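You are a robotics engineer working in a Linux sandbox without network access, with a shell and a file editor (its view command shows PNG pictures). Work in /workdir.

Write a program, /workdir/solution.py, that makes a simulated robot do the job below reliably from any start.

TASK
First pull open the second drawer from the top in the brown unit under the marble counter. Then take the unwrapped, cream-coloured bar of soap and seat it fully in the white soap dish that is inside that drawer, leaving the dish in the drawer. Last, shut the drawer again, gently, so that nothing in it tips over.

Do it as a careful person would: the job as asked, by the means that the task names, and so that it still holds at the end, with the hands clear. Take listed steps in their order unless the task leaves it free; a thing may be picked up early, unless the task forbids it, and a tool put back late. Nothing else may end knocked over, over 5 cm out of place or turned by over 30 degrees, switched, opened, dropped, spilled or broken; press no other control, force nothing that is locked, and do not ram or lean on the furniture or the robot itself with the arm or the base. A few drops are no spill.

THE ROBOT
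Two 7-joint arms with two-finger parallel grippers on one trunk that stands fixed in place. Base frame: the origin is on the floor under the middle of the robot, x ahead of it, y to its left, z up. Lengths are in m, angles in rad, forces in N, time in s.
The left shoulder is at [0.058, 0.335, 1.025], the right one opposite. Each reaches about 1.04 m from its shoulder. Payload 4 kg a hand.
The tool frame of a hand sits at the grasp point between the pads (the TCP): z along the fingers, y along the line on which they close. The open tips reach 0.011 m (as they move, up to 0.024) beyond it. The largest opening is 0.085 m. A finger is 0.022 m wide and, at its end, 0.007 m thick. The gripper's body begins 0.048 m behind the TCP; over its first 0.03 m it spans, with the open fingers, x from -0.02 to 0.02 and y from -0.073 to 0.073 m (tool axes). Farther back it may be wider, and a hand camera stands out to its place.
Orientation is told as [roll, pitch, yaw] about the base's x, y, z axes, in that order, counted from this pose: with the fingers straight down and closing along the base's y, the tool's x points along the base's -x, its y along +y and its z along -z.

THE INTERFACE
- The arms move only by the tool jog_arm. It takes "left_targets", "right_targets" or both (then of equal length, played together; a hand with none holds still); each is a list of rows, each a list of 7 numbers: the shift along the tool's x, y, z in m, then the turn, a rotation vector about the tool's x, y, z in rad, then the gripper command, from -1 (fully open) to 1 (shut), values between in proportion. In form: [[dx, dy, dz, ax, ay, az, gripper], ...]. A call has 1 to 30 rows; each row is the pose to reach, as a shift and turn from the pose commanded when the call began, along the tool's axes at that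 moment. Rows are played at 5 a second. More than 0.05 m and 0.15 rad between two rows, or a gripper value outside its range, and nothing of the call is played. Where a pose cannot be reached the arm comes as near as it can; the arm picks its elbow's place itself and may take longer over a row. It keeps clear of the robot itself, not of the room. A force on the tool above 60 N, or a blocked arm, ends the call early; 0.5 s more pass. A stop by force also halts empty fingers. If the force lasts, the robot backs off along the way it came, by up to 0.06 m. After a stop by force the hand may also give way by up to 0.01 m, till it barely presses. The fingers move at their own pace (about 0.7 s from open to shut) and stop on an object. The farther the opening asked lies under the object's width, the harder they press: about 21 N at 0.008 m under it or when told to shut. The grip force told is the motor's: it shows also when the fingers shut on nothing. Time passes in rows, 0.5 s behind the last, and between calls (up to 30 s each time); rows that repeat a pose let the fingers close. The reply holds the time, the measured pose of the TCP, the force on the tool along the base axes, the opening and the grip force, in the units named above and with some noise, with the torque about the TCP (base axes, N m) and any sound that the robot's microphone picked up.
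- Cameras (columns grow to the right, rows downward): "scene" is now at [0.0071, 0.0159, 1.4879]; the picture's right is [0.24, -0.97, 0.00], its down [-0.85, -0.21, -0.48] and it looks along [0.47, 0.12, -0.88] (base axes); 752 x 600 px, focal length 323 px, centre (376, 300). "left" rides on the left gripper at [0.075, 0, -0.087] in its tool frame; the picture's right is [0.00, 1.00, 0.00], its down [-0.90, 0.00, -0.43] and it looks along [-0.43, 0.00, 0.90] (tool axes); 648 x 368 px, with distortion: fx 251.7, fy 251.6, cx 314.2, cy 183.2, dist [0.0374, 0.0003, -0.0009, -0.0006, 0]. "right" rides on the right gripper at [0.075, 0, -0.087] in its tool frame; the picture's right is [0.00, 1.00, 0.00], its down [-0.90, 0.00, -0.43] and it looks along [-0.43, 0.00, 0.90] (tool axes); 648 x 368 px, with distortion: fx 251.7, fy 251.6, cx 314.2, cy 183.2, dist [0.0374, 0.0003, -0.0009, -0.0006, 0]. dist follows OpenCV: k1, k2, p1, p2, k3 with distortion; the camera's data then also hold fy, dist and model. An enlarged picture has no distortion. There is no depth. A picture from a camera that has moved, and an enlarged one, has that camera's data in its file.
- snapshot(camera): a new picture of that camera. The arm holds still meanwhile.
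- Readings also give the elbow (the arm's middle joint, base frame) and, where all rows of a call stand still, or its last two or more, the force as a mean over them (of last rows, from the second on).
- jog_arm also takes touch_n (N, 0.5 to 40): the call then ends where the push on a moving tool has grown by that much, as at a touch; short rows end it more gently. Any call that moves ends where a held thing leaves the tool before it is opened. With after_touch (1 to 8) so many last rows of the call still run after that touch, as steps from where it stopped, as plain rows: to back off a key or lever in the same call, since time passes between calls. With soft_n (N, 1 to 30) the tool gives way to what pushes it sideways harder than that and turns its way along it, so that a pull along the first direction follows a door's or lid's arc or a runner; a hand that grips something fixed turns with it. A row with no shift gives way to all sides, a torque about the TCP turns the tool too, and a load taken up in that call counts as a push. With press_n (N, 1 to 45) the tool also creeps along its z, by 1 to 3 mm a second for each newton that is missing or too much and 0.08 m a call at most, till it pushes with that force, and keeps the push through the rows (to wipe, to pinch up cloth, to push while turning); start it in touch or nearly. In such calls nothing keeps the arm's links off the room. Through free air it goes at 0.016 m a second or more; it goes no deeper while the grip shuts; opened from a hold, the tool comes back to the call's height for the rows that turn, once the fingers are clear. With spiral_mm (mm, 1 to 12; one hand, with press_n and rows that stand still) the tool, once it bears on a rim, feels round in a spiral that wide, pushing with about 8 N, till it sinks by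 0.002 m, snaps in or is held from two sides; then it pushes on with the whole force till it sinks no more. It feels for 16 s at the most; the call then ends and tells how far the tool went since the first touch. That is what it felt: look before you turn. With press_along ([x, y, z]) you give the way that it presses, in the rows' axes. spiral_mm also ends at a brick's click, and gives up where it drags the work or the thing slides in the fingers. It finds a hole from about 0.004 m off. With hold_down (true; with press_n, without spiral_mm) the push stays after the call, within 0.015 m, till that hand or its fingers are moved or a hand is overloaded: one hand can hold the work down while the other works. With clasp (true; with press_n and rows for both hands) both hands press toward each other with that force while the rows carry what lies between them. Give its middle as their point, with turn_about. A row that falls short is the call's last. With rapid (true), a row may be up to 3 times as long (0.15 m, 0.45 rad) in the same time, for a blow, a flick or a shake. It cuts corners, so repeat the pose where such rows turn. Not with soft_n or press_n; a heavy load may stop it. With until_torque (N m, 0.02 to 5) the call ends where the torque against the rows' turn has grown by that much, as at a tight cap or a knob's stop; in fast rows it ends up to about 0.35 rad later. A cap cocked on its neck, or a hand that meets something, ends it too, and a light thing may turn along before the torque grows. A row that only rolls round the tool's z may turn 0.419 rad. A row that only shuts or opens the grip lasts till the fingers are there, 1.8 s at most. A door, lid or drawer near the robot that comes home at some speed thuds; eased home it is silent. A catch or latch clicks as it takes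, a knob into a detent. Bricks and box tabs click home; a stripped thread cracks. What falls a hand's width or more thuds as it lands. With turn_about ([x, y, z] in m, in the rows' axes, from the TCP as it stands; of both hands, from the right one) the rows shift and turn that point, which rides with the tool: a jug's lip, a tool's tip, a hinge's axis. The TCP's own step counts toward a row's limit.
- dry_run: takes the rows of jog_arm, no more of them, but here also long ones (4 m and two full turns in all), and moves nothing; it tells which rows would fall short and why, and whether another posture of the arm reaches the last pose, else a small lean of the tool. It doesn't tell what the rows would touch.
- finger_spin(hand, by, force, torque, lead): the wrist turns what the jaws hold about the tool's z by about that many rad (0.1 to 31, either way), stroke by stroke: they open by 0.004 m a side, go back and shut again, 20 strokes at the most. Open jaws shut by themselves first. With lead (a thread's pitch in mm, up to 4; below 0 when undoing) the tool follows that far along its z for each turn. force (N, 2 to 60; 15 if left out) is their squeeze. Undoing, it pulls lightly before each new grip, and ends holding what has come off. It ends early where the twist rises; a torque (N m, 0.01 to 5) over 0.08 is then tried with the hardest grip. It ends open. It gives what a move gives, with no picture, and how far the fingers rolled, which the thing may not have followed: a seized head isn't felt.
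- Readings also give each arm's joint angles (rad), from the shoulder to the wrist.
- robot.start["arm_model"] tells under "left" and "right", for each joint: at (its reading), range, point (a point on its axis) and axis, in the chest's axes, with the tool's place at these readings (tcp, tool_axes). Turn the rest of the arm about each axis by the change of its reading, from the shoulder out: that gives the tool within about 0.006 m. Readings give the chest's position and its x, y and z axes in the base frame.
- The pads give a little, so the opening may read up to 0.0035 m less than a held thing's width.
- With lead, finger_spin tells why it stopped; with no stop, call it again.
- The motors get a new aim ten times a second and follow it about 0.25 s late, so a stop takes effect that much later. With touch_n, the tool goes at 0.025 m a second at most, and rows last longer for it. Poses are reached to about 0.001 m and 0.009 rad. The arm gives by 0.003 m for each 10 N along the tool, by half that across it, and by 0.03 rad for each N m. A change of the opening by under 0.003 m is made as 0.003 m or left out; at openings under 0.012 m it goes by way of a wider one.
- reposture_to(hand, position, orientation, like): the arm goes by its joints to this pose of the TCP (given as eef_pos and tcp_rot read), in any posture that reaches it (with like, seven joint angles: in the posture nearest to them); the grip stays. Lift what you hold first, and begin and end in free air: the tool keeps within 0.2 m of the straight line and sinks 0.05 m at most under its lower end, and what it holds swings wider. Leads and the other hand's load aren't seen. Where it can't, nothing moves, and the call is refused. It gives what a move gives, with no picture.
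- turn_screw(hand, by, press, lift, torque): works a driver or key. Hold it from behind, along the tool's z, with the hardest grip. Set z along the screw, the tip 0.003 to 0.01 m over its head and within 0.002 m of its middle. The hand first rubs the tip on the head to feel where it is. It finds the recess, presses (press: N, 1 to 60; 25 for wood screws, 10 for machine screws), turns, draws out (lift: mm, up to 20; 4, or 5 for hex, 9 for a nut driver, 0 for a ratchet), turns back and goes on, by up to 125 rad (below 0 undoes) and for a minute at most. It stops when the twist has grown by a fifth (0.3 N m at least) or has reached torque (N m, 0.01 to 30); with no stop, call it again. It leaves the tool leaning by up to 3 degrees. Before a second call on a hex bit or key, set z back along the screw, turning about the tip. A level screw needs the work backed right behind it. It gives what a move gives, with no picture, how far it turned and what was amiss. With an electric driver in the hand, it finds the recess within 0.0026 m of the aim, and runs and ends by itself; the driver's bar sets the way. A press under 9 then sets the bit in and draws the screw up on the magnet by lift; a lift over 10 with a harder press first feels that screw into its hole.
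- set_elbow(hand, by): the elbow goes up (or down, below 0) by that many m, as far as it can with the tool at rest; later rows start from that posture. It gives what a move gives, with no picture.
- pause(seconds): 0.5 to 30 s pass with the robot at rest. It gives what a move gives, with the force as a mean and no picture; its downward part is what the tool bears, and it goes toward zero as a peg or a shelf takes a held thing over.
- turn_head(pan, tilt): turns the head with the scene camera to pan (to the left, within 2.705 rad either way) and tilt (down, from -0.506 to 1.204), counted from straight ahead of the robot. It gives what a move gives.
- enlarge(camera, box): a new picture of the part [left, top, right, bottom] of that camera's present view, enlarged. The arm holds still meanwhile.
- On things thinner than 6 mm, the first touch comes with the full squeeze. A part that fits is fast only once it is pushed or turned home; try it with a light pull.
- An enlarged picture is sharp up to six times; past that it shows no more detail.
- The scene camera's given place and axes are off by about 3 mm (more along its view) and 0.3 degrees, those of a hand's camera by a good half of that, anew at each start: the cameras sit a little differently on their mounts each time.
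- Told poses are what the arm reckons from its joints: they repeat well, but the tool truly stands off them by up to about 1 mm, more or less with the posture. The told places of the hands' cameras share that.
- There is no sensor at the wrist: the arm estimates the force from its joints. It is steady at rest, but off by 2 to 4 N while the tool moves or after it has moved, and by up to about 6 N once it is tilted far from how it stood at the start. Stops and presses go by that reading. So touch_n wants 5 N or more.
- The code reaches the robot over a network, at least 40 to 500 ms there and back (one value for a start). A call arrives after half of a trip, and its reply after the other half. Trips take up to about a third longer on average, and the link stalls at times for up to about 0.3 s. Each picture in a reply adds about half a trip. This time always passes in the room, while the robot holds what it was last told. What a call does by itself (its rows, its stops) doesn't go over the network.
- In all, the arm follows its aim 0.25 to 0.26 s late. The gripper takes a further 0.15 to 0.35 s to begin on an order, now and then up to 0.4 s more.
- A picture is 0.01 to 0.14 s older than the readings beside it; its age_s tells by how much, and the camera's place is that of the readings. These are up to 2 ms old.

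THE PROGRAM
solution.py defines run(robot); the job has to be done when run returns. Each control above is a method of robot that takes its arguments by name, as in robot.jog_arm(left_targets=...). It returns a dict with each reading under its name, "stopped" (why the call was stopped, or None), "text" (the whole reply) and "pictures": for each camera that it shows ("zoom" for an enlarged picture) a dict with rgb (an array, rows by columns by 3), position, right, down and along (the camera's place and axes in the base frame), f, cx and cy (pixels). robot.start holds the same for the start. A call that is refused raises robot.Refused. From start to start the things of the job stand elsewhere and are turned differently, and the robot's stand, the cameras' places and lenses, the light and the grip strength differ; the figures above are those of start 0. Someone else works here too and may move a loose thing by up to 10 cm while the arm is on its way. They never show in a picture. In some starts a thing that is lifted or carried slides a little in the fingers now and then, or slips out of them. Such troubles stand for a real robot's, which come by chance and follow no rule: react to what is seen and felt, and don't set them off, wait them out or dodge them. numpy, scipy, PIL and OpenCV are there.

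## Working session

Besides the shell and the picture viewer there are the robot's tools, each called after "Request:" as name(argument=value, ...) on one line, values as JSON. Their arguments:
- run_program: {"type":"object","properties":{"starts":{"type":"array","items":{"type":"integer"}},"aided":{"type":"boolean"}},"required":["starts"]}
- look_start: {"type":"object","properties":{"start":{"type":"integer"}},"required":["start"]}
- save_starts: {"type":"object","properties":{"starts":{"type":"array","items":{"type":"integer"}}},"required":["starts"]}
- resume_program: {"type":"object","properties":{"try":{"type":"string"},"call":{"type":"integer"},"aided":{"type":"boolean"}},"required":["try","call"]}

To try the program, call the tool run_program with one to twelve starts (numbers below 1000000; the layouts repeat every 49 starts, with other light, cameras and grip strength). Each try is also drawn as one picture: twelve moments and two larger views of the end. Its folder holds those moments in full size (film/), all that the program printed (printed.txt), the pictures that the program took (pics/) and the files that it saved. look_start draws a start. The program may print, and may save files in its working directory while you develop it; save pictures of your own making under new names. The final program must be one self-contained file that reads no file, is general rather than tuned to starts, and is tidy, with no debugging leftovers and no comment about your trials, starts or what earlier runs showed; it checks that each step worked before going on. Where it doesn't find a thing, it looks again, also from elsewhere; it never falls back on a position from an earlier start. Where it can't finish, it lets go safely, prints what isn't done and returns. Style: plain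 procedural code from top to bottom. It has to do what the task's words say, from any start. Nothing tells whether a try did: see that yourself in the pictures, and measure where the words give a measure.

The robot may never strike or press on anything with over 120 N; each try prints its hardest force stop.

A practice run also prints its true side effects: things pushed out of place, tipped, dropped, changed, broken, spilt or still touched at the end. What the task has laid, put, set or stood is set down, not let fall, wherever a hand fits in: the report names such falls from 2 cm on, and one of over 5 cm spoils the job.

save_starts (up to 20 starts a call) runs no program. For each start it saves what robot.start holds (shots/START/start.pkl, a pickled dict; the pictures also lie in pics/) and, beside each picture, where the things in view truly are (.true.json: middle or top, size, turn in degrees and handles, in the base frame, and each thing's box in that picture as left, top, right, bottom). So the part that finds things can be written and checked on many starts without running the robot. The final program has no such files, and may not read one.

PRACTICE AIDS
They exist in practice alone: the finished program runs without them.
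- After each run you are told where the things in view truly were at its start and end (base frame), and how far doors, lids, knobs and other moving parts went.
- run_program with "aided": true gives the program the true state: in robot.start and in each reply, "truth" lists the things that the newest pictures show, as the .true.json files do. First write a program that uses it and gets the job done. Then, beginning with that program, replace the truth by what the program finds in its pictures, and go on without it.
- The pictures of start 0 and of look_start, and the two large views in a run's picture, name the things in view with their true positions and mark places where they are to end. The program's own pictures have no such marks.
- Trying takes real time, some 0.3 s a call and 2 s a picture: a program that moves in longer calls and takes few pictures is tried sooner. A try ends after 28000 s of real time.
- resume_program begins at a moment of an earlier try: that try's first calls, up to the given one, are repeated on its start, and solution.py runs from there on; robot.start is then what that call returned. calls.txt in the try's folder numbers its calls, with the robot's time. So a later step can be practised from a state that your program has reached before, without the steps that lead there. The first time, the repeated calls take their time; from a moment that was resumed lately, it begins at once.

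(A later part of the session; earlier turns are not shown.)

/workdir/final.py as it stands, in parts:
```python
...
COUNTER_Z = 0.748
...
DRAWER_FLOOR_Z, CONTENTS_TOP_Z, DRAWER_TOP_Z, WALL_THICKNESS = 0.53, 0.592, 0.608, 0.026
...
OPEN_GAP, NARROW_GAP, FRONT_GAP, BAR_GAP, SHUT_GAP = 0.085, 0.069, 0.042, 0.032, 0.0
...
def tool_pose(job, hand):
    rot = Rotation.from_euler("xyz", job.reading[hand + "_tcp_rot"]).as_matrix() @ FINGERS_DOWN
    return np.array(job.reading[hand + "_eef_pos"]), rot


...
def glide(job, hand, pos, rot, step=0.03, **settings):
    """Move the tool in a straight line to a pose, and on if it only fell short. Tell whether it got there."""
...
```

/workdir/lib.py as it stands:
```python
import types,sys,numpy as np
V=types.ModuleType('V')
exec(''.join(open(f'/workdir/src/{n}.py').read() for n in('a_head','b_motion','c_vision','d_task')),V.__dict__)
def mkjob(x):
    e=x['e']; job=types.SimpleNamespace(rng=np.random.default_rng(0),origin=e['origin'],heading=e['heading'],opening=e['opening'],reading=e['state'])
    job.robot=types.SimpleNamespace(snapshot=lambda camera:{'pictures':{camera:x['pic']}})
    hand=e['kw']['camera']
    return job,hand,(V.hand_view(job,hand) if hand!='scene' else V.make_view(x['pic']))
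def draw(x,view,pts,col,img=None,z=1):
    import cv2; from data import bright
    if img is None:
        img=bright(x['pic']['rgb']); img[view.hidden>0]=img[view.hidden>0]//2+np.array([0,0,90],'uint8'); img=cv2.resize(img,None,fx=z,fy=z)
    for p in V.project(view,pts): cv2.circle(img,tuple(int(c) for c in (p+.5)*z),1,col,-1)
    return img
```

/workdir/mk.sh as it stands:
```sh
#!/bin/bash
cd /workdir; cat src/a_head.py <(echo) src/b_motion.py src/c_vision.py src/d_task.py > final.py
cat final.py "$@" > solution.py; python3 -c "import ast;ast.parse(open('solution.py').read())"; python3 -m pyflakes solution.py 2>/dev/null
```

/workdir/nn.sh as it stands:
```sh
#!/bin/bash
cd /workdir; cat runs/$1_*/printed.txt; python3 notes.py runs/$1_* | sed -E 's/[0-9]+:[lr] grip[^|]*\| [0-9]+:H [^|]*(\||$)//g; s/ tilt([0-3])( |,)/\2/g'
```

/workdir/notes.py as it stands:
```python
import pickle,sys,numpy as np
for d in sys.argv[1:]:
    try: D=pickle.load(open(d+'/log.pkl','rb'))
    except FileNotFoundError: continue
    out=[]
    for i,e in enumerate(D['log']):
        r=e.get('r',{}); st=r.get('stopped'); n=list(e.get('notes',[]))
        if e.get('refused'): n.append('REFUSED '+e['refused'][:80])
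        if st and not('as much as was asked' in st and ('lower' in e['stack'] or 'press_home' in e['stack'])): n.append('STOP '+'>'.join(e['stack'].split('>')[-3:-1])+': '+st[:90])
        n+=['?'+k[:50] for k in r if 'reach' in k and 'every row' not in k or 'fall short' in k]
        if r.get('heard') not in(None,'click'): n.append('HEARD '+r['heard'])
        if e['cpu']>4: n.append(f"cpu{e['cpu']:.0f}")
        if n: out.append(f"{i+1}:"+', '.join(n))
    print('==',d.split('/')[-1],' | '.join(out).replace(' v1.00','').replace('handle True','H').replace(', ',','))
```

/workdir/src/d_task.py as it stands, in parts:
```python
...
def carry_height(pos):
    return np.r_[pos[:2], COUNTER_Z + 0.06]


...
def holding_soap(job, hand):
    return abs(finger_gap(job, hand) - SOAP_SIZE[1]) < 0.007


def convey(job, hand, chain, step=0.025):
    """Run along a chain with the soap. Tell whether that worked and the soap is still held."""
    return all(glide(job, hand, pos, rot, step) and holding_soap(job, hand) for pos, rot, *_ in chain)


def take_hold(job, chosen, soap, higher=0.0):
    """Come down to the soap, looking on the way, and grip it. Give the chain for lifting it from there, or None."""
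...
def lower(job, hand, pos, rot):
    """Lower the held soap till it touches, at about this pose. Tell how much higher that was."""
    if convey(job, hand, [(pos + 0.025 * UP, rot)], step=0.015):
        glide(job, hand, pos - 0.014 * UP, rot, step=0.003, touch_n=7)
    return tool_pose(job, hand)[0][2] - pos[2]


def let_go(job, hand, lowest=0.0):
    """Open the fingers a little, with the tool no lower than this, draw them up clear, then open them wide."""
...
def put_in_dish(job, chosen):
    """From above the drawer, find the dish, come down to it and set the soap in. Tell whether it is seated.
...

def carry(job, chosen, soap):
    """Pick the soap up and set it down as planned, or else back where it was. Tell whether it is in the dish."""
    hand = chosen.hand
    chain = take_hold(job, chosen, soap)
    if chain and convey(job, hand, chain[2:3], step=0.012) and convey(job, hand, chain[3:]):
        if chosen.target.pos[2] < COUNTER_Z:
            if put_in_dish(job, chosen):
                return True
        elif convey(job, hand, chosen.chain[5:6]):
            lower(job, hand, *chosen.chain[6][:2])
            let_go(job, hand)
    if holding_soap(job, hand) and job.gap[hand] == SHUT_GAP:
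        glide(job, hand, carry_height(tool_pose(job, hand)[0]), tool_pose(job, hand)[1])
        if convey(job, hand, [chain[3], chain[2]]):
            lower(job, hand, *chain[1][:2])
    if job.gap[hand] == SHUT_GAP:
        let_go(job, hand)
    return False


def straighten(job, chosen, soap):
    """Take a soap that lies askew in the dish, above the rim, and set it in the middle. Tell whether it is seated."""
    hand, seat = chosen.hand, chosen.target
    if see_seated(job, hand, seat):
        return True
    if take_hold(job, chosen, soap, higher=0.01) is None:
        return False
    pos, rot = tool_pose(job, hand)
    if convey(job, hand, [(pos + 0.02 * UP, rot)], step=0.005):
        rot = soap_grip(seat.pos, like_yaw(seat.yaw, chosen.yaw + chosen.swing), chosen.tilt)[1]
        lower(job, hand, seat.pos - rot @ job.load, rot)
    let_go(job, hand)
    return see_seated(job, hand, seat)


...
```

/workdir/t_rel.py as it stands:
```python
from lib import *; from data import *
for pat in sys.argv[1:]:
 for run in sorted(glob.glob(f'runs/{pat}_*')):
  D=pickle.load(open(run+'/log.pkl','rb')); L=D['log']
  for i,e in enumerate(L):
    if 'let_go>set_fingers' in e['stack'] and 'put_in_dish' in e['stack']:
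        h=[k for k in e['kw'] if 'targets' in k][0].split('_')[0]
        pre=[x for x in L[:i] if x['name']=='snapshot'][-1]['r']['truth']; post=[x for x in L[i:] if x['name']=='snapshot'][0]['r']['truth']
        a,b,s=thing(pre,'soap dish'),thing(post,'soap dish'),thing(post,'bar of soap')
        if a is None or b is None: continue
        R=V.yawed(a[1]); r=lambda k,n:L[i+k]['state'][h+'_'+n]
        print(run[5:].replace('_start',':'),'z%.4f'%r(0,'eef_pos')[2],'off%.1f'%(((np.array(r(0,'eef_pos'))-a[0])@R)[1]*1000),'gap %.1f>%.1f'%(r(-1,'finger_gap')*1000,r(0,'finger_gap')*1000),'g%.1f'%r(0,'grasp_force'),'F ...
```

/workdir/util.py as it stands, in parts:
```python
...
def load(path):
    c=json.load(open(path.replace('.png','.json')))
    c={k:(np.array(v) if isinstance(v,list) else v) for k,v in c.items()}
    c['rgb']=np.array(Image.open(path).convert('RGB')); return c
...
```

```bash
cd /workdir && sed -n '1,/^def see_load/p' src/c_vision.py
```

```text
# ---------------------------------------------------------------- pictures

def make_view(picture):
    """A picture as logarithmic lightness, blueness and redness, so that contrasts don't depend on the light."""
    red, green, blue = np.log(picture["rgb"].astype(np.float32) + 4).transpose(2, 0, 1)
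    return SimpleNamespace(
        colour=np.dstack([(red + green + blue) / 3, blue - (red + green) / 2, red - green]),
        hidden=np.zeros(red.shape, np.uint8), eye=np.array(picture["position"]),
        axes=np.column_stack([picture["right"], picture["down"], picture["along"]]),
        focal=np.array([picture["f"], picture.get("fy", picture["f"])]),
        centre=np.array([picture["cx"], picture["cy"]]), dist=picture.get("dist", np.zeros(5)))


def project(view, points):
    x, y, depth = np.moveaxis((points - view.eye) @ view.axes, -1, 0)
    x, y = (np.clip(c / np.maximum(depth, 1e-3), -3, 3) for c in (x, y))
    k1, k2, p1, p2, k3 = view.dist
    r2 = x * x + y * y
    radial = 1 + r2 * (k1 + r2 * (k2 + r2 * k3))
    return np.stack([x * radial + 2 * p1 * x * y + p2 * (r2 + 2 * x * x),
                     y * radial + 2 * p2 * x * y + p1 * (r2 + 2 * y * y)], -1) * view.focal + view.centre


def smoothed(view, near, blur):
    """The view blurred by so many metres as seen at a place; what is hidden has no value."""
    sigma = blur * view.focal[0] / np.linalg.norm(near - view.eye)
    image = cv2.GaussianBlur(view.colour, (0, 0), max(sigma, 0.5))
    image[view.hidden > 0] = np.nan
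    return image


def sample(view, image, points):
    return cv2.remap(image, project(view, points).astype(np.float32), None, cv2.INTER_LINEAR,
                     borderValue=(np.nan,) * 3)


def hide(view, points):
    cv2.fillConvexPoly(view.hidden, cv2.convexHull(np.int32(np.round(project(view, points)))), 1)


def hand_view(job, hand):
    """A new picture from a hand's camera, with the fingers masked out."""
    view = make_view(job.robot.snapshot(camera=hand)["pictures"][hand])
    pos, rot = tool_pose(job, hand)
    y = finger_gap(job, hand) / 2
    tip = 0.026 - 6.5 * y * y
    for side in (1, -1):
        pad = [(x, side * (y + dy), z) for x in (-0.012, 0.012) for dy, z in ((0, tip), (0.009, tip), (0, tip - 0.04))]
        links = [(x, side * dy, z) for x in (-0.015, 0.018) for dy, z in (
            (y - 0.002, tip - 0.038), (y + 0.022, tip - 0.036), (0.06 + y / 3, -0.062), (y / 2, -0.055))]
        for part in (pad, links):
            hide(view, pos + np.array(part) @ rot.T)
    hide(view, pos + np.array([(x, y, -0.046) for x in (-0.02, 0.018) for y in (-0.03, 0.03)]) @ rot.T)
    return view


def turn_head(job, pan, tilt):
    job.reading = job.robot.turn_head(pan=float(pan), tilt=float(np.clip(tilt, 0, 1.2)))
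    job.scene = make_view(job.robot.snapshot(camera="scene")["pictures"]["scene"])


def scene_view(job, points):
    """A new picture from the head, enlarged round these places, with the arms masked out."""
    size = job.scene.hidden.shape[::-1]
    pixels = project(job.scene, points)
    if pixels.min() < 0 or (pixels > size).any():
        ahead = points.mean(0) - job.scene.eye
        turn_head(job, np.arctan2(ahead[1], ahead[0]), np.arctan2(-ahead[2], np.hypot(*ahead[:2])))
        pixels = project(job.scene, points)
    box = np.clip([pixels.min(0) - 15, pixels.max(0) + 15], 0, size).astype(int).ravel()
    view = make_view(job.robot.enlarge(camera="scene", box=box.tolist())["pictures"]["zoom"])
    ring = turn(np.outer(np.linspace(0, 2 * np.pi, 16), view.axes[:, 2])) @ view.axes[:, 0]
    for hand in HANDS:
        (centres,), radii = arm_balls(job, hand, joints(job, hand)[None])
        for centre, before, radius in zip(centres, [job.arms[hand].points[1], *centres], radii):
            hide(view, np.vstack([centre + radius * ring, before + radius * ring]))
    return view


def views_of(job, area, height):
    """Views of a level area, one after the other: from the head, with the arms out of the way, from a hand."""
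    spots = from_unit(job, list(product(np.linspace(*area[:2], 3), np.linspace(*area[2:], 5), [height])))
    yield scene_view(job, spots)
    for part in (spots[[5, 6, 7, 2, 11]], spots[[7, 8, 9, 3, 13]]):
        clear_view(job, part)
        yield scene_view(job, spots)
    for spot in spots[[6, 8]]:
        above = np.r_[spot[:2], max(height, COUNTER_Z - 0.1) + 0.2]
        options = [SimpleNamespace(chain=[(above, yawed(yaw) @ FINGERS_DOWN, job.opening)], gap=OPEN_GAP, cost=0)
                   for yaw in np.linspace(0, 2 * np.pi, 6, endpoint=False)]
        chosen = begin(job, plan_either_hand(job, options))
        if chosen:
            yield hand_view(job, chosen.hand)


# ---------------------------------------------------------------- shapes and fitting them to pictures
#
# A shape gives, for an eye's place in the thing's own frame, pairs of points just inside and just outside
# its outlines. Its judge turns the colour steps over those pairs into marks of at most 1.

def round_outline(corners, count):
    """Evenly spaced points on a closed line."""
    closed = np.vstack([corners, corners[:1]])
    run = np.r_[0, np.cumsum(np.linalg.norm(np.diff(closed, axis=0), axis=1))]
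    at = np.linspace(0, run[-1], count, endpoint=False)
    return np.column_stack([np.interp(at, run, column) for column in closed.T])


def soap_surface():
    def power(values, exponent):
        return np.sign(values) * np.abs(values) ** exponent

    around, above = np.meshgrid(np.linspace(0, 2 * np.pi, 64, endpoint=False), np.linspace(-1.5, 1.5, 17))
    girth = power(np.cos(above), SOAP_ROUNDING[1])
    surface = np.dstack([girth * power(np.cos(around), SOAP_ROUNDING[0]),
                         girth * power(np.sin(around), SOAP_ROUNDING[0]), power(np.sin(above), SOAP_ROUNDING[1])])
    return surface.reshape(-1, 3) * SOAP_SIZE / 2


def soap_shape(eye, width):
    surface, sight = soap_surface(), -eye / np.linalg.norm(eye)
    across = np.linalg.svd(sight[None])[2][1:]
    flat = (surface - eye) @ across.T / ((surface - eye) @ sight)[:, None]
    outline = round_outline(surface[cv2.convexHull(np.float32(flat), returnPoints=False)[:, 0]], 64)
    outward = np.cross(np.roll(outline, 1, 0) - np.roll(outline, -1, 0), outline - eye)
    outward *= (np.sign((outward * outline).sum(1)) / np.linalg.norm(outward, axis=1))[:, None]
    return outline - width * outward, outline + width * outward


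def judge_soap(step):
    """Soap differs from what lies behind it in lightness or in hue, but only mildly."""
    light, blue = step[..., 0], step[..., 1]
    return np.tanh(np.hypot(np.maximum(light, -0.5 * light) / 0.15, blue / 0.07)) / (1 + (light / 1.2) ** 2 + blue ** 2)


def dish_shape(eye, width):
    angles = np.linspace(0, 2 * np.pi, 64, endpoint=False) + np.pi / 64
    round_about = np.column_stack([np.cos(angles), np.sin(angles)])
    corners = np.sign(round_about) * (DISH_SIZE / 2 - DISH_CORNER) + (DISH_CORNER - RIM_WIDTH / 2) * round_about
    rim = round_outline(np.column_stack([corners, np.zeros(64)]), 60)
    outward = np.cross(np.roll(rim, -1, 0) - np.roll(rim, 1, 0), UP)
    outward *= (max(width, 0.0015) + RIM_WIDTH / 2) / np.linalg.norm(outward, axis=1, keepdims=True)
    return np.vstack([rim, rim[::2]]), np.vstack([rim + outward, (rim - outward)[::2]])


def judge_dish(step):
    """The dish's rim is a little lighter than what lies on either side of it, and no redder."""
    light, red = step[..., 0], step[..., 2]
    return np.tanh(np.maximum(light, 0) / 0.1) / (1 + light ** 2 + (red / 0.1) ** 2)


def edge_pairs(eye, width, inward, height, length, light_side):
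    """Pairs across an edge that runs along the unit; it is lighter above (1) or below (-1) as the eye sees it."""
    middle = np.array([inward, 0, height - BAR_Z])
    across = np.cross(middle - eye, [0, 1, 0])
    across *= light_side * width / np.linalg.norm(across)
    line = middle + np.outer(np.linspace(-0.5, 0.5, int(length / 0.012)) * length, [0, 1, 0])
    return np.array([line + across, line - across])


def bar_pairs(eye, width, height):
    """Pairs across the two sides and the two ends of a handle."""
    pairs = []
    for side in (1, -1):
        rim = edge_pairs(eye, BAR_RADIUS, 0, height, 0.9 * BAR_LENGTH, side)
        pairs.append(rim[0] + np.multiply.outer([-1, 1], rim[0] - rim[1]) * width / (2 * BAR_RADIUS))
        end = np.linspace(rim[0, 0], rim[1, 0], 6)[1:-1] * [1, 0, 1]
        pairs.append([end + [0, side * (BAR_LENGTH / 2 + out), 0] for out in (-2 * width, 2 * width)])
    return np.concatenate(pairs, 1)


def handles_shape(eye, width):
    return np.concatenate([bar_pairs(eye, width, height) for height in BAR_HEIGHTS], 1)


def counter_shape(eye, width):
    return edge_pairs(eye, width, *COUNTER_EDGE, 1.7 * HALF_WIDTH, 1)


def open_front_shape(eye, width):
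    return np.concatenate([bar_pairs(eye, width, BAR_Z), edge_pairs(eye, width, *FRONT_TOP_EDGE, HALF_WIDTH, 1),
                           edge_pairs(eye, width, *FRONT_LOW_EDGE, HALF_WIDTH, -1)], 1)


def judge_furniture(step):
    """Handles and surroundings are mostly lighter than the brown wood."""
    return np.tanh(np.maximum(step[..., 0], -0.5 * step[..., 0]) / 0.5)


def fit(job, view, shape, judge, pos, rot, play):
    """Move a shape, by about play (three shifts and three turns in its own axes), to where it fits a view best."""
    pixel = np.linalg.norm(pos - view.eye) / view.focal[0]
    for k, width in enumerate(np.maximum([0.0025, 0.0015, 0.001, 0.0007], 1.4 * pixel)):
        image = smoothed(view, pos, 0.5 * width)
        trials = job.rng.uniform(-1, 1, (1200 if k == 0 else 400, 6)) * play * 0.35 ** k
        trials[0] = 0
        places, turns = pos + trials[:, :3] @ rot.T, rot @ turn(trials[:, 3:])
        inner, outer = (sample(view, image, places[:, None] + points @ turns.transpose(0, 2, 1))
                        for points in shape((view.eye - pos) @ rot, width))
        marks = judge(inner - outer)
        seen = np.isfinite(marks).mean(1)
        scores = np.nan_to_num(marks).mean(1) / np.maximum(seen, 0.2)
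        best = np.argmax(scores * (0.8 + 0.2 * seen))
        pos, rot = places[best], turns[best]
    return SimpleNamespace(pos=pos, rot=rot, yaw=np.arctan2(rot[1, 0], rot[0, 0]), score=scores[best], seen=seen[best])


def peaks(scores, apart, count):
    """Indices of the highest values of a stack of maps, each some cells away from the others."""
    best, found = scores.max(0), []
    for _ in range(count):
        row, column = np.unravel_index(np.argmax(best), best.shape)
        found.append((scores[:, row, column].argmax(), row, column))
        best[max(row - apart, 0):row + apart, max(column - apart, 0):column + apart] = -np.inf
    return found


def search(job, view, shape, judge, area, height, count):
    """Fit a level shape wherever it may lie in an area (inward from, to, left from, to) of the unit's frame."""
    cell, border = 0.002, 42
    inward, left = (np.arange(low - border * cell, high + border * cell, cell) for low, high in (area[:2], area[2:]))
    grid = from_unit(job, np.stack(np.meshgrid(inward, left, [height], indexing="ij"), -1)[:, :, 0])
    middle = grid.mean((0, 1))
    image = sample(view, smoothed(view, middle, cell / 2), grid)
    sight = (view.eye - middle) @ yawed(job.heading)
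    rows, columns = len(inward) - 2 * border, len(left) - 2 * border
    yaws = np.linspace(0, np.pi, 45, endpoint=False)
    scores = np.zeros((len(yaws), rows, columns), np.float32)
    for score, yaw in zip(scores, yaws):
        pairs = np.array(shape(sight @ yawed(yaw), cell))[:, ::2] @ yawed(yaw).T
        cells = np.round((pairs[..., :2] - pairs[..., 2:] * sight[:2] / sight[2]) / cell).astype(int)
        for (a, b), (c, d) in zip(*np.clip(cells + border, 0, 2 * border)):
            score += np.nan_to_num(judge(image[a:a + rows, b:b + columns] - image[c:c + rows, d:d + columns]))
    return [fit(job, view, shape, judge, grid[row + border, column + border], yawed(job.heading + yaws[k]),
                [0.006, 0.006, 0, 0, 0, 0.12]) for k, row, column in peaks(scores, 8, count)]


# ---------------------------------------------------------------- finding things

def likely_handles(view):
    """Likely (place of the second handle, heading) of four light bars, one above the other, in a view."""
    image, cell = smoothed(view, view.eye + view.axes[:, 2], 0.002), 0.004
    headings, maps, grids = np.radians(np.arange(-100, 101, 2.5)), [], []
    inward, left = np.meshgrid(np.arange(0.25, 1.1, cell), np.arange(-0.9, 0.9, 2.5 * cell), indexing="ij")
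    for heading in headings:
        grids.append(np.dstack([inward, left, 0 * left]) @ yawed(heading).T)
        bars = []
        for height in BAR_HEIGHTS:
            level = sample(view, image, grids[-1] + height * UP)[..., 0]
            ridge = level - np.maximum(np.roll(level, 4, 0), np.roll(level, -4, 0))
            ridge = np.nan_to_num(np.tanh(ridge / 0.25))
            bars.append(1.5 * cv2.blur(ridge, (20, 1)) - 0.5 * cv2.blur(np.maximum(ridge, 0), (30, 1)))
        maps.append(np.mean(bars, 0) + 0.5 * np.min(bars, 0))
    return [(grids[k][row, column] + BAR_Z * UP, headings[k]) for k, row, column in peaks(np.array(maps), 8, 4)]


def spot_unit(job):
    """Place the unit's frame by its handles and the counter's edge in the head's picture. Tell whether they show."""
    fits = [fit(job, job.scene, handles_shape, judge_furniture, pos, yawed(heading), [0.008, 0.02, 0, 0, 0, 0.05])
            for pos, heading in likely_handles(job.scene)]
    handles = max(fits, key=lambda found: found.score * found.seen)
    edge = fit(job, job.scene, counter_shape, lambda step: np.tanh(step[..., 0]), handles.pos, handles.rot,
               [0.012, 0, 0, 0, 0, 0.04])
    job.origin, job.heading = handles.pos * [1, 1, 0], edge.yaw
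    return handles.score * handles.seen > 0.65 and edge.score > 0.35


def find_unit(job):
    if spot_unit(job):
        return
    for hand in HANDS:
        pos, rot = tool_pose(job, hand)
        glide(job, hand, pos + 0.15 * UP, rot, touch_n=12)
    for pan in (0.0, -0.5, 0.5, -1.0, 1.0):
        turn_head(job, pan, 1.0)
        if spot_unit(job):
            return
    raise Trouble("the drawer unit was not found")


def see_handle(job, hand):
    """Correct the unit's place, or else the drawer's opening, with a hand's camera. Tell whether the handle shows."""
    view, rot = hand_view(job, hand), yawed(job.heading)
    pos = from_unit(job, [-job.opening, 0, BAR_Z])
    if job.opening == 0:
        found = fit(job, view, handles_shape, judge_furniture, pos, rot, [0.02, 0.02, 0, 0, 0, 0])
        if found.score > 0.3:
            job.origin = found.pos * [1, 1, 0]
        return found.score > 0.3
    near, far = (fit(job, view, open_front_shape, judge_furniture, pos, rot, [play, 0, 0, 0, 0, 0])
                 for play in (0.005, 0.08))
    if far.score > near.score + 0.15:
        job.opening = max(-to_unit(job, far.pos)[0], 0.0)
    return far.score > 0.3


def drawer_area(job):
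    return 0.08 - job.opening, max(-0.03, 0.15 - job.opening), -0.26, 0.26


def area_round(job, pos, reach):
    inward, left, _ = to_unit(job, pos)
    return inward - reach, inward + reach, left - reach, left + reach


def fit_dish(job, view, near, play):
    rim = np.r_[near.pos[:2], RIM_Z]
    return fit(job, view, dish_shape, judge_dish, rim, yawed(near.yaw), [play, play, 0, 0, 0, 5 * play])


def spot_dish(job, view, before=None):
    """The dish in a view, or None. Where it was seen before, a fainter outline will do."""
    fits = [(found, 0) for found in search(job, view, dish_shape, judge_dish, drawer_area(job), RIM_Z, 8)]
    if before:
        fits.append((fit_dish(job, view, before, 0.012), 0.1))
    marks = [found.score * found.seen ** 0.5 + credit for found, credit in fits]
    return fits[np.argmax(marks)][0] if max(marks) > 0.48 else None


def find_dish(job):
    for view in views_of(job, drawer_area(job), RIM_Z):
        dish = spot_dish(job, view)
        if dish:
            return dish
    raise Trouble("the soap dish was not found")


def soap_likeness(view, found):
    """How well a fitted outline holds a plain, smooth thing with the soap's tint against its ground, from 0 to 1."""
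    image, eye = smoothed(view, found.pos, 0.0015), (view.eye - found.pos) @ found.rot
    edge, around = soap_shape(eye, 0.006)[0], soap_shape(eye, 0.012)[1]
    rings = found.pos + np.array([around, edge, 0.7 * edge, 0.3 * edge]) @ found.rot.T
    colours = sample(view, image, rings)
    steps = (colours[1] - colours[0])[np.isfinite(colours[1] - colours[0])[:, 0]]
    if len(steps) < 16 or np.isnan(colours[2:]).all():
        return 0.0
    tints = [TINT_ON_COUNTER] if found.pos[2] > COUNTER_Z else [TINT_IN_DISH, TINT_ON_DRAWER_FLOOR]
    tinted = max(np.exp(-(((steps - tint) / spread) ** 2).sum(1) / 2).mean() for tint, spread in tints)
    uneven = np.nanstd(colours[1:], (0, 1))[1:].sum() / 0.12
    fine_detail = sample(view, smoothed(view, found.pos, 0.001) - smoothed(view, found.pos, 0.002), rings[2:])
    smooth = 1 / (1 + (np.nanmean(np.abs(fine_detail[..., 0])) / 0.015) ** 4)
    return found.score ** 2 * found.seen * tinted * np.exp(-uneven ** 2 / 2) * (1 + smooth) / 2


def spot_soap(job, view, area, height, least):
    """The most soap-like thing in an area of a view, or None if its likeness is under the least that will do."""
    fits = search(job, view, soap_shape, judge_soap, area, height, 12)
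    found = max(fits, key=lambda found: soap_likeness(view, found))
    return found if soap_likeness(view, found) > least else None


def find_soap(job):
    """Look for the soap on the counter; after a setback, there and in the open drawer by turns."""
    places = [((0.0, 0.42, -0.26, 0.55), COUNTER_Z)] + [(drawer_area(job), SEAT_Z)] * (job.setbacks > 0)
    places = [(area, floor + SOAP_SIZE[2] / 2, views_of(job, area, floor)) for area, floor in places]
    for area, height, views in places * 5:
        view = next(views, None)
        soap = view and spot_soap(job, view, area, height, least=0.14)
        if soap:
            return soap
    raise Trouble("the soap was not found")


def see_load(job, hand, view, tilt):
```

```bash
cd /workdir && cat mkfault.py
```

```text
import sys,pickle
sc={}
for a in sys.argv[1:]:
    s,f=a.split('='); sc[tuple(pickle.load(open(f'shots/{s}/start.pkl','rb'))['left_eef_pos'])]=f.split(',')
open('/tmp/x.py','w').write('_SC='+repr(sc)+'''
_done=set()
def _once(job,name):
    f=[f for f in _SC.get(tuple(job.robot.start['left_eef_pos']),[]) if f.split(':')[0]==name and f not in _done]
    if f: _done.add(f[0]); _note('FAULT '+f[0]); return [float(v) for v in f[0].split(':')[1:]] or True
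_run2=run
def run(robot): _done.clear(); _run2(robot)
_sl=see_load
def see_load(job,hand,view,tilt):
    _sl(job,hand,view,tilt); p,R=tool_pose(job,hand)
    if to_unit(job,p)[0]<0.02 and job.gap[hand]==SHUT_GAP and _sys._getframe(1).f_code.co_name=='put_in_dish':
        f=_once(job,'drop' if p[2]>0.75 else 'lowdrop')
        if f:
            glide(job,hand,p+yawed(job.heading)@[f[0],f[1],0],R); set_fingers(job,hand,0.066); set_fingers(job,hand,SHUT_GAP)
_fd=find_dish
def find_dish(job):
    d=_fd(job); f=_once(job,'dish')
    if f: d.pos=d.pos+yawed(job.heading)@[f[0],f[1],0]; d.yaw+=f[2]
    return d
_pd=put_in_dish
def put_in_dish(job,chosen):
    if _once(job,'back'):
        convey(job,chosen.hand,chosen.chain[4:5]); return False
    return _pd(job,chosen)
_su=spot_unit
def spot_unit(job):
    r=_su(job)
    if _once(job,'unit'): return False
    f=_once(job,'origin')
    if f: job.origin=job.origin+yawed(job.heading)@[f[0],f[1],0]
    return r
''')
```

```bash
cd /workdir && python3 - <<'E'
p='src/d_task.py'; s=open(p).read()
old=s[s.index("def carry(job, chosen, soap):"):s.index("def straighten")]
new='''def put_back(job, hand, chain):
    """Bring the held soap back along the chain that lifted it; if that way is barred, sink till it touches."""
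    pos, rot = tool_pose(job, hand)
    if convey(job, hand, [(carry_height(pos), rot), chain[3], chain[2]]):
        lower(job, hand, *chain[1][:2])
    elif holding_soap(job, hand):
        pos, rot = tool_pose(job, hand)
        glide(job, hand, np.r_[pos[:2], DRAWER_FLOOR_Z], rot, step=0.005, touch_n=7)


def carry(job, chosen, soap):
    """Pick the soap up and set it down as planned, or else back where it was. Tell whether it is in the dish."""
    hand = chosen.hand
    chain = take_hold(job, chosen, soap)
    if chain and convey(job, hand, chain[2:3], step=0.012) and convey(job, hand, chain[3:]):
        if chosen.target.pos[2] < COUNTER_Z:
            if put_in_dish(job, chosen):
                return True
        elif convey(job, hand, chosen.chain[5:6]):
            lower(job, hand, *chosen.chain[6][:2])
            let_go(job, hand)
    if job.gap[hand] == SHUT_GAP:
        if holding_soap(job, hand):
            put_back(job, hand, chain)
        let_go(job, hand)
    return False


'''
s=s.replace(old,new)
open(p,'w').write(s)
E
python3 mkfault.py 32=back 30=drop:0.0:0.05 && ./mk.sh src/z_dev.py /tmp/x.py; awk 'length>120' final.py
```

```text
(no output)
```

Request:
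run_program(starts=[32,30,75,66,58], aided=true)

```text
start 32: the program ran to its end; ended at 171 s after 89 calls; force stops 0; side effects: none; picture: runs/023_start32/film.png
truly, at the start (base frame, m): second vanity drawer middle [0.87, 0.328, 0.538], slid to 0.0 (shut 0.0, open 0.575); bar of soap middle [0.556, 0.394, 0.763], turned -132.0 degrees
truly, at the end (base frame, m): second vanity drawer middle [0.87, 0.328, 0.538], slid to 0.0 (shut 0.0, open 0.575); bar of soap middle [0.883, 0.113, 0.555], turned -36.0 degrees; soap dish middle [0.881, 0.111, 0.542], turned 144.0 degrees; lid middle [0.655, 0.354, 0.578], turned -45.0 degrees; body butter jar middle [0.655, 0.354, 0.555], turned -45.0 degrees; top vanity drawer middle [0.87, 0.328, 0.653], slid to 0.0 (shut 0.0, open 0.575); medicine box middle [0.966, 0.17, 0.561], turned -40.0 degrees; lid middle [0.853, 0.396, 0.578], turned -45.0 degrees; clay mask jar middle [0.853, 0.396, 0.555], turned -45.0 degrees; third vanity drawer middle [0.87, 0.328, 0.423], slid to 0.0 (shut 0.0, open 0.575); medicine box middle [0.998, 0.202, 0.561], turned -48.0 degrees
truly, parts that move: second vanity drawer slides from 0 (shut) to 575 (open) mm: 0 at the start, 0 to 342.9 on the way, 0 at the end; top vanity drawer slides from 0 (shut) to 575 (open) mm: 0 at the start, 0 to 0 on the way, 0 at the end; third vanity drawer slides from 0 (shut) to 575 (open) mm: 0 at the start, 0 to 0 on the way, 0 at the end; bottom vanity drawer slides from 0 (shut) to 575 (open) mm: 0 at the start, 0 to 0 on the way, 0 at the end

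start 30: the program ran to its end; ended at 206 s after 114 calls; force stops 0; side effects: none; picture: runs/023_start30/film.png
truly, at the start (base frame, m): second vanity drawer middle [0.799, 0.329, 0.538], slid to 0.0 (shut 0.0, open 0.575); bar of soap middle [0.542, 0.336, 0.763], turned 21.0 degrees
truly, at the end (base frame, m): second vanity drawer middle [0.799, 0.329, 0.538], slid to 0.0 (shut 0.0, open 0.575); bar of soap middle [0.783, 0.145, 0.555], turned 46.0 degrees; soap dish middle [0.785, 0.145, 0.542], turned -133.0 degrees; lid middle [0.584, 0.354, 0.578], turned -45.0 degrees; body butter jar middle [0.584, 0.354, 0.555], turned -45.0 degrees; top vanity drawer middle [0.799, 0.329, 0.653], slid to 0.0 (shut 0.0, open 0.575); medicine box middle [0.895, 0.17, 0.561], turned -40.0 degrees; lid middle [0.782, 0.396, 0.578], turned -45.0 degrees; clay mask jar middle [0.782, 0.396, 0.555], turned -45.0 degrees; third vanity drawer middle [0.799, 0.329, 0.423], slid to 0.0 (shut 0.0, open 0.575); medicine box middle [0.927, 0.202, 0.561], turned -48.0 degrees
truly, parts that move: second vanity drawer slides from 0 (shut) to 575 (open) mm: 0 at the start, 0 to 340.9 on the way, 0 at the end; top vanity drawer slides from 0 (shut) to 575 (open) mm: 0 at the start, 0 to 0 on the way, 0 at the end; third vanity drawer slides from 0 (shut) to 575 (open) mm: 0 at the start, 0 to 0 on the way, 0 at the end; bottom vanity drawer slides from 0 (shut) to 575 (open) mm: 0 at the start, 0 to 0 on the way, 0 at the end

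start 75: the program ran to its end; ended at 146 s after 80 calls; force stops 0; side effects: none; picture: runs/023_start75/film.png
truly, at the start (base frame, m): second vanity drawer middle [0.87, 0.258, 0.538], slid to 0.0 (shut 0.0, open 0.575); bar of soap middle [0.856, 0.15, 0.763], turned 46.0 degrees
truly, at the end (base frame, m): second vanity drawer middle [0.87, 0.258, 0.538], slid to 0.0 (shut 0.0, open 0.575); bar of soap middle [0.766, 0.214, 0.555], turned -44.0 degrees; soap dish middle [0.766, 0.214, 0.542], turned -44.0 degrees; lid middle [0.655, 0.283, 0.578], turned -45.0 degrees; body butter jar middle [0.655, 0.283, 0.555], turned -45.0 degrees; top vanity drawer middle [0.87, 0.258, 0.653], slid to 0.0 (shut 0.0, open 0.575); medicine box middle [0.966, 0.099, 0.561], turned -40.0 degrees; lid middle [0.853, 0.326, 0.578], turned -45.0 degrees; clay mask jar middle [0.853, 0.326, 0.555], turned -45.0 degrees; third vanity drawer middle [0.87, 0.258, 0.423], slid to 0.0 (shut 0.0, open 0.575); medicine box middle [0.998, 0.131, 0.561], turned -48.0 degrees
truly, parts that move: second vanity drawer slides from 0 (shut) to 575 (open) mm: 0 at the start, 0 to 341.9 on the way, 0 at the end; top vanity drawer slides from 0 (shut) to 575 (open) mm: 0 at the start, 0 to 0 on the way, 0 at the end; third vanity drawer slides from 0 (shut) to 575 (open) mm: 0 at the start, 0 to 0 on the way, 0 at the end; bottom vanity drawer slides from 0 (shut) to 575 (open) mm: 0 at the start, 0 to 0 on the way, 0 at the end

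start 66: the program ran to its end; ended at 237 s after 127 calls; force stops 0; side effects: none; picture: runs/023_start66/film.png
truly, at the start (base frame, m): second vanity drawer middle [1.048, -0.183, 0.538], slid to 0.0 (shut 0.0, open 0.575); bar of soap middle [0.854, 0.03, 0.763], turned -7.0 degrees
truly, at the end (base frame, m): second vanity drawer middle [1.048, -0.183, 0.538], slid to 0.0 (shut 0.0, open 0.575); bar of soap middle [0.947, -0.151, 0.555], turned -5.0 degrees; lid middle [0.913, -0.013, 0.578], turned -90.0 degrees; soap dish middle [0.945, -0.152, 0.542], turned 175.0 degrees; top vanity drawer middle [1.048, -0.183, 0.653], slid to 0.0 (shut 0.0, open 0.575); medicine box middle [1.003, -0.363, 0.561], turned -85.0 degrees; lid middle [1.083, -0.123, 0.578], turned -90.0 degrees; clay mask jar middle [1.083, -0.123, 0.555], turned -90.0 degrees; third vanity drawer middle [1.048, -0.183, 0.423], slid to 0.0 (shut 0.0, open 0.575); medicine box middle [1.048, -0.363, 0.561], turned -93.0 degrees
truly, parts that move: second vanity drawer slides from 0 (shut) to 575 (open) mm: 0 at the start, 0 to 345.8 on the way, 0 at the end; top vanity drawer slides from 0 (shut) to 575 (open) mm: 0 at the start, 0 to 0 on the way, 0 at the end; third vanity drawer slides from 0 (shut) to 575 (open) mm: 0 at the start, 0 to 0 on the way, 0 at the end; bottom vanity drawer slides from 0 (shut) to 575 (open) mm: 0 at the start, 0 to 0 on the way, 0 at the end

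start 58: the program ran to its end; ended at 143 s after 63 calls; force stops 0; side effects: none; picture: runs/023_start58/film.png
truly, at the start (base frame, m): second vanity drawer middle [0.941, 0.47, 0.538], slid to 0.0 (shut 0.0, open 0.575); bar of soap middle [0.756, 0.5, 0.763], turned -36.0 degrees
truly, at the end (base frame, m): second vanity drawer middle [0.941, 0.47, 0.538], slid to 0.0 (shut 0.0, open 0.575); bar of soap middle [0.835, 0.429, 0.555], turned -30.0 degrees; soap dish middle [0.833, 0.429, 0.542], turned -30.0 degrees; lid middle [0.725, 0.495, 0.578], turned -45.0 degrees; body butter jar middle [0.725, 0.495, 0.555], turned -45.0 degrees; top vanity drawer middle [0.941, 0.47, 0.653], slid to 0.0 (shut 0.0, open 0.575); medicine box middle [1.036, 0.312, 0.561], turned -40.0 degrees; lid middle [0.923, 0.538, 0.578], turned -45.0 degrees; medicine box middle [1.068, 0.343, 0.561], turned -48.0 degrees; clay mask jar middle [0.923, 0.538, 0.555], turned -45.0 degrees; third vanity drawer middle [0.941, 0.47, 0.423], slid to 0.0 (shut 0.0, open 0.575)
truly, parts that move: second vanity drawer slides from 0 (shut) to 575 (open) mm: 0 at the start, 0 to 345.8 on the way, 0 at the end; top vanity drawer slides from 0 (shut) to 575 (open) mm: 0 at the start, 0 to 0 on the way, 0 at the end; third vanity drawer slides from 0 (shut) to 575 (open) mm: 0 at the start, 0 to 0 on the way, 0 at the end; bottom vanity drawer slides from 0 (shut) to 575 (open) mm: 0 at the start, 0 to 0 on the way, 0 at the end
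```

```bash
cd /workdir && python3 t_rel.py 023; ./nn.sh 023 | grep -E 'start(30|66)' | cut -c1-1800; python3 showlog.py odd runs/023_* | cut -c1-260
```

```text
023:30 z0.5665 off0.4 gap 54.0>63.5 g0.0 Fz [0.3, 2.0, -0.1] dish [-1, -1] soap [1, -1, 13]
023:32 z0.5677 off-1.2 gap 53.6>63.3 g0.4 Fz [-2.2, -0.7, -1.1] dish [0, -1] soap [0, -4, 13]
023:58 z0.5735 off-0.3 gap 54.1>63.2 g0.1 Fz [0.7, 0.8, 0.6] dish [0, 0] soap [3, 2, 13]
023:66 z0.5697 off0.1 gap 53.7>62.7 g0.1 Fz [1.4, 1.0, -1.3] dish [0, 0] soap [-2, -1, 13]
023:75 z0.5687 off-1.1 gap 52.8>63.2 g0.1 Fz [1.3, 1.4, -0.8] dish [0, 0] soap [-1, -1, 13]
== 023_start30   31:dish none (in view) | 34:dish s0.68 e[3,-6] -0d | 35:soap none (in view) | 38:soap s0.90 e[-1,1] -2d L0.48 | 43:l | 44:soap s0.87 e[-1,1] 0d L0.35 | 46:soap s0.81 e[-1,1] -0d L0.25 | 49:load [-1,0,11] true [0,1,12] | 53:load [0,0,11] true [0,-1,12],FAULT drop:0.0:0.05 | 55:HEARD thud | 56:dish s0.75 v0.68 e[1,-1] -0d | 61:dish s0.70 e[3,-7] -1d | 62:soap none (in view) | 63:soap s0.87 e[1,1] -1d L0.37 | 66:l | 67:soap s0.88 e[0,2] 1d L0.37 | 69:soap s0.84 e[0,2] 1d L0.27 | 72:load [0,0,11] true [0,-1,11] tilt177 | 76:load [1,0,11] true [0,-1,12] tilt177,dish s0.75 v0.68 e[1,-1] -1d | 79:load [1,0,11] true [0,-1,11] tilt177,hover s0.77 v0.44 e[1,0] -2d | 82:lower -0.7 | 86:dish s0.72 e[0,-1] 0d,soap s0.81 e[1,0] -0d L0.27,seated True |  
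== 023_start66   29:dish none (in view) | 31:dish s0.70 e[1,2] 2d | 32:soap none (in view) | 35:soap s0.87 e[2,-1] -2d L0.48 | 40:l tilt-35 relay | 41:soap s0.81 e[-2,2] 0d L0.34 | 43:soap s0.73 e[-4,1] -3d L0.25 | 46:load [0,0,16] true [4,1,15] | 51:lower 0.9 | 55:dish s0.73 e[0,2] 1d | 56:soap s0.89 v0.88 e[-3,1] -2d L0.51 | 59:r tilt-20 | 60:soap s0.86 e[1,0] -2d L0.61 | 62:soap s0.81 e[1,0] -1d L0.43 | 65:load [0,0,14] true [1,0,14] | 66:STOP convey>glide: stopped in row 3 (right hand): the held thing left the tool; the commanded pose is now the | 70:dish s0.72 e[1,2] 1d | 71:soap s0.86 e[1,1] -2d L0.53 | 73:r tilt20 | 74:soap s0.79 e[2,-1] -2d L0.32 | 76:soap s0.79 e[1,0] 0d L0.34 | 79:load [2,0,15] true [2,0,15] | 83:load [1,0,14] true [2,0,16] tilt4,dish s0.68 v0.68 e[0,0] 0d | 86:load [0,0,14] true [1,0,16] tilt4,hover s0.78 v0.48 e[1,0] 0d | 89:lower 1.3 | 93:dish s0.81 e[0,1] 1d,soap s0.87 e[1,2] 0d L0.35,seated True |  
== runs/023_start30 cpu max 3.9
55 jog_a put_in_dish>see_load>set_fingers t104 l [0.506, -0.076, 0.808] F[-0.8, 1.0, 0.0] g0.0665 o0.341   {'heard': 'thud'}
== runs/023_start32 cpu max 1.9
== runs/023_start58 cpu max 1.8
== runs/023_start66 cpu max 2.5
66 jog_a convey>glide>jog t119 r [0.814, -0.08, 0.808] F[1.4, 0.6, 0.6] g0.0436 o0.346  stopped in row 3 (right hand): the held thing left the tool; the commanded pose is now the measured one 
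== runs/023_start75 cpu max 2.2
34 jog_a convey>glide>jog t62 r [0.736, 0.154, 0.808] F[-1.7, -0.5, 1.1] g0.0164 o0.342  stopped in row 5 (right hand): the held thing left the tool; the commanded pose is now the measured one 
```

```bash
cd /workdir && ./nn.sh 023 | grep -E 'start(75)' | cut -c1-1500; python3 showlog.py 28-38 runs/023_start75 | cut -c1-200;  python3 showlog.py 62-69 runs/023_start66 | cut -c1-200; ./nn.sh 021 | grep -E 'start(75)' | cut -c1-900; python3 - <<'E'
import pickle
for r,a,b in (('023_start75',30,35),('023_start66',63,67),('021_start75',28,36)):
    L=pickle.load(open(f'runs/{r}/log.pkl','rb'))['log']
    print(r,[(i+1,L[i]['name'][:4],L[i]['state']['right_finger_gap'],L[i]['state']['right_grasp_force']) for i in range(a-1,b)])
E
```

```text
== 023_start75  17:dish s0.72 e[-3,-3] -1d | 20:soap s0.82 e[13,-6] 0d L0.35 | 26:r tilt50 relay | 27:soap s0.86 e[-1,2] -0d L0.54 | 29:soap s0.79 e[-1,1] -1d L0.45 | 32:load [-1,0,15] true [0,0,17] | 34:STOP convey>glide: stopped in row 5 (right hand): the held thing left the tool; the commanded pose is now the | 38:dish s0.71 e[-3,-2] -0d | 39:soap s0.88 e[6,-2] -5d L0.53 | 42:l tilt10 | 43:soap s0.79 e[1,0] -1d L0.17 | 45:soap s0.77 e[-1,1] 1d L0.14 | 48:load [2,0,13] true [-1,0,13] | 52:load [0,0,13] true [-1,1,15] tilt5,dish s0.66 v0.66 e[0,2] 1d | 55:load [-2,0,12] true [-1,1,14] tilt5,hover s0.77 v0.49 e[2,2] 0d | 58:lower 1.0 | 62:dish s0.78 e[-1,2] 0d,soap s0.80 e[0,3] 1d L0.18,seated True | 
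== runs/023_start75 cpu max 2.2
28 jog_a take_hold>glide>jog t54 r [0.82, 0.117, 0.802] F[-0.2, -1.4, 1.7] g0.0852 o0.342   
29 snaps carry>take_hold>hand_view   
30 jog_a take_hold>glide>jog t57 r [0.847, 0.142, 0.774] F[-1.9, 0.2, 1.5] g0.0852 o0.342   
31 jog_a carry>take_hold>set_fingers t59 r [0.847, 0.141, 0.774] F[-1.3, -0.6, 2.4] g0.0536 o0.342   
32 snaps carry>take_hold>hand_view   
33 jog_a convey>glide>jog t60 r [0.846, 0.141, 0.808] F[-0.8, -0.3, 0.3] g0.0536 o0.342   
34 jog_a convey>glide>jog t62 r [0.736, 0.154, 0.808] F[-1.7, -0.5, 1.1] g0.0164 o0.342  stopped in row 5 (right hand): the held thing left the tool; the commanded pose is now the measured one 
35 jog_a carry>let_go>set_fingers t64 r [0.736, 0.154, 0.808] F[-2.3, -0.2, 1.3] g0.0632 o0.342   
36 jog_a let_go>glide>jog t66 r [0.736, 0.154, 0.857] F[0.0, 1.0, 1.1] g0.0632 o0.342   
37 jog_a let_go>glide>jog t68 r [0.737, 0.154, 0.928] F[-2.9, 0.1, 0.0] g0.0852 o0.342   
38 enlar find_dish>views_of>scene_view   
== runs/023_start66 cpu max 2.5
62 snaps carry>take_hold>hand_view   
63 jog_a take_hold>glide>jog t115 r [0.814, -0.08, 0.776] F[1.0, 0.3, 1.2] g0.0851 o0.346   
64 jog_a carry>take_hold>set_fingers t117 r [0.814, -0.08, 0.777] F[1.0, 0.1, 0.9] g0.0539 o0.346   
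65 snaps carry>take_hold>hand_view   
66 jog_a convey>glide>jog t119 r [0.814, -0.08, 0.808] F[1.4, 0.6, 0.6] g0.0436 o0.346  stopped in row 3 (right hand): the held thing left the tool; the commanded pose is now the measured one 
67 jog_a carry>let_go>set_fingers t120 r [0.814, -0.08, 0.808] F[2.7, -1.9, -0.2] g0.0636 o0.346   
68 jog_a let_go>glide>jog t122 r [0.815, -0.08, 0.858] F[-0.3, -2.5, -1.4] g0.0636 o0.346   
69 jog_a let_go>glide>jog t124 r [0.814, -0.079, 0.928] F[1.5, -1.6, 1.5] g0.0851 o0.346   
== 021_start75  17:dish s0.73 e[-3,-4] -1d | 20:soap s0.83 e[14,-6] 0d L0.32 | 26:r tilt50 relay | 27:soap s0.84 e[-2,1] 0d L0.52 | 29:soap s0.80 e[-1,1] -1d L0.45 | 32:load [-1,0,11] true [0,-1,12] | 37:lower 0.1 | 41:dish s0.74 e[-3,-3] -1d | 42:soap s0.90 e[4,-1] -1d L0.45 | 46:l | 47:soap s0.83 e[2,0] -0d L0.22 | 49:soap s0.78 e[2,-1] 0d L0.15 | 52:load [-1,0,8] true [-2,0,8] | 56:load [2,0,8] true [-1,-1,8],dish s0.73 v0.72 e[4,-2] -0d | 59:load [3,0,8] true [-2,0,9],hover s0.79 v0.42 e[2,-3] 1d | 62:lower 0.1 | 66:dish s0.71 e[4,-3] 1d,soap s0.82 e[4,-3] -2d L0.31,seated True | 
023_start75 [(30, 'jog_', 0.0852, 0.0), (31, 'jog_', 0.0536, 43.8), (32, 'snap', 0.0536, 43.8), (33, 'jog_', 0.0536, 43.9), (34, 'jog_', 0.0164, 1.9), (35, 'jog_', 0.0632, 0.0)]
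023_start66 [(63, 'jog_', 0.0851, 0.1), (64, 'jog_', 0.0539, 31.3), (65, 'snap', 0.0539, 31.3), (66, 'jog_', 0.0436, 0.1), (67, 'jog_', 0.0636, 0.0)]
021_start75 [(28, 'jog_', 0.0852, 0.1), (29, 'snap', 0.0852, 0.1), (30, 'jog_', 0.0852, 0.0), (31, 'jog_', 0.054, 43.4), (32, 'snap', 0.054, 43.4), (33, 'jog_', 0.054, 43.1), (34, 'jog_', 0.054, 42.8), (35, 'jog_', 0.054, 43.0), (36, 'jog_', 0.054, 42.9)]
```

```bash
cd /workdir && ./mk.sh src/z_dev.py
```

```text
(no output)
```

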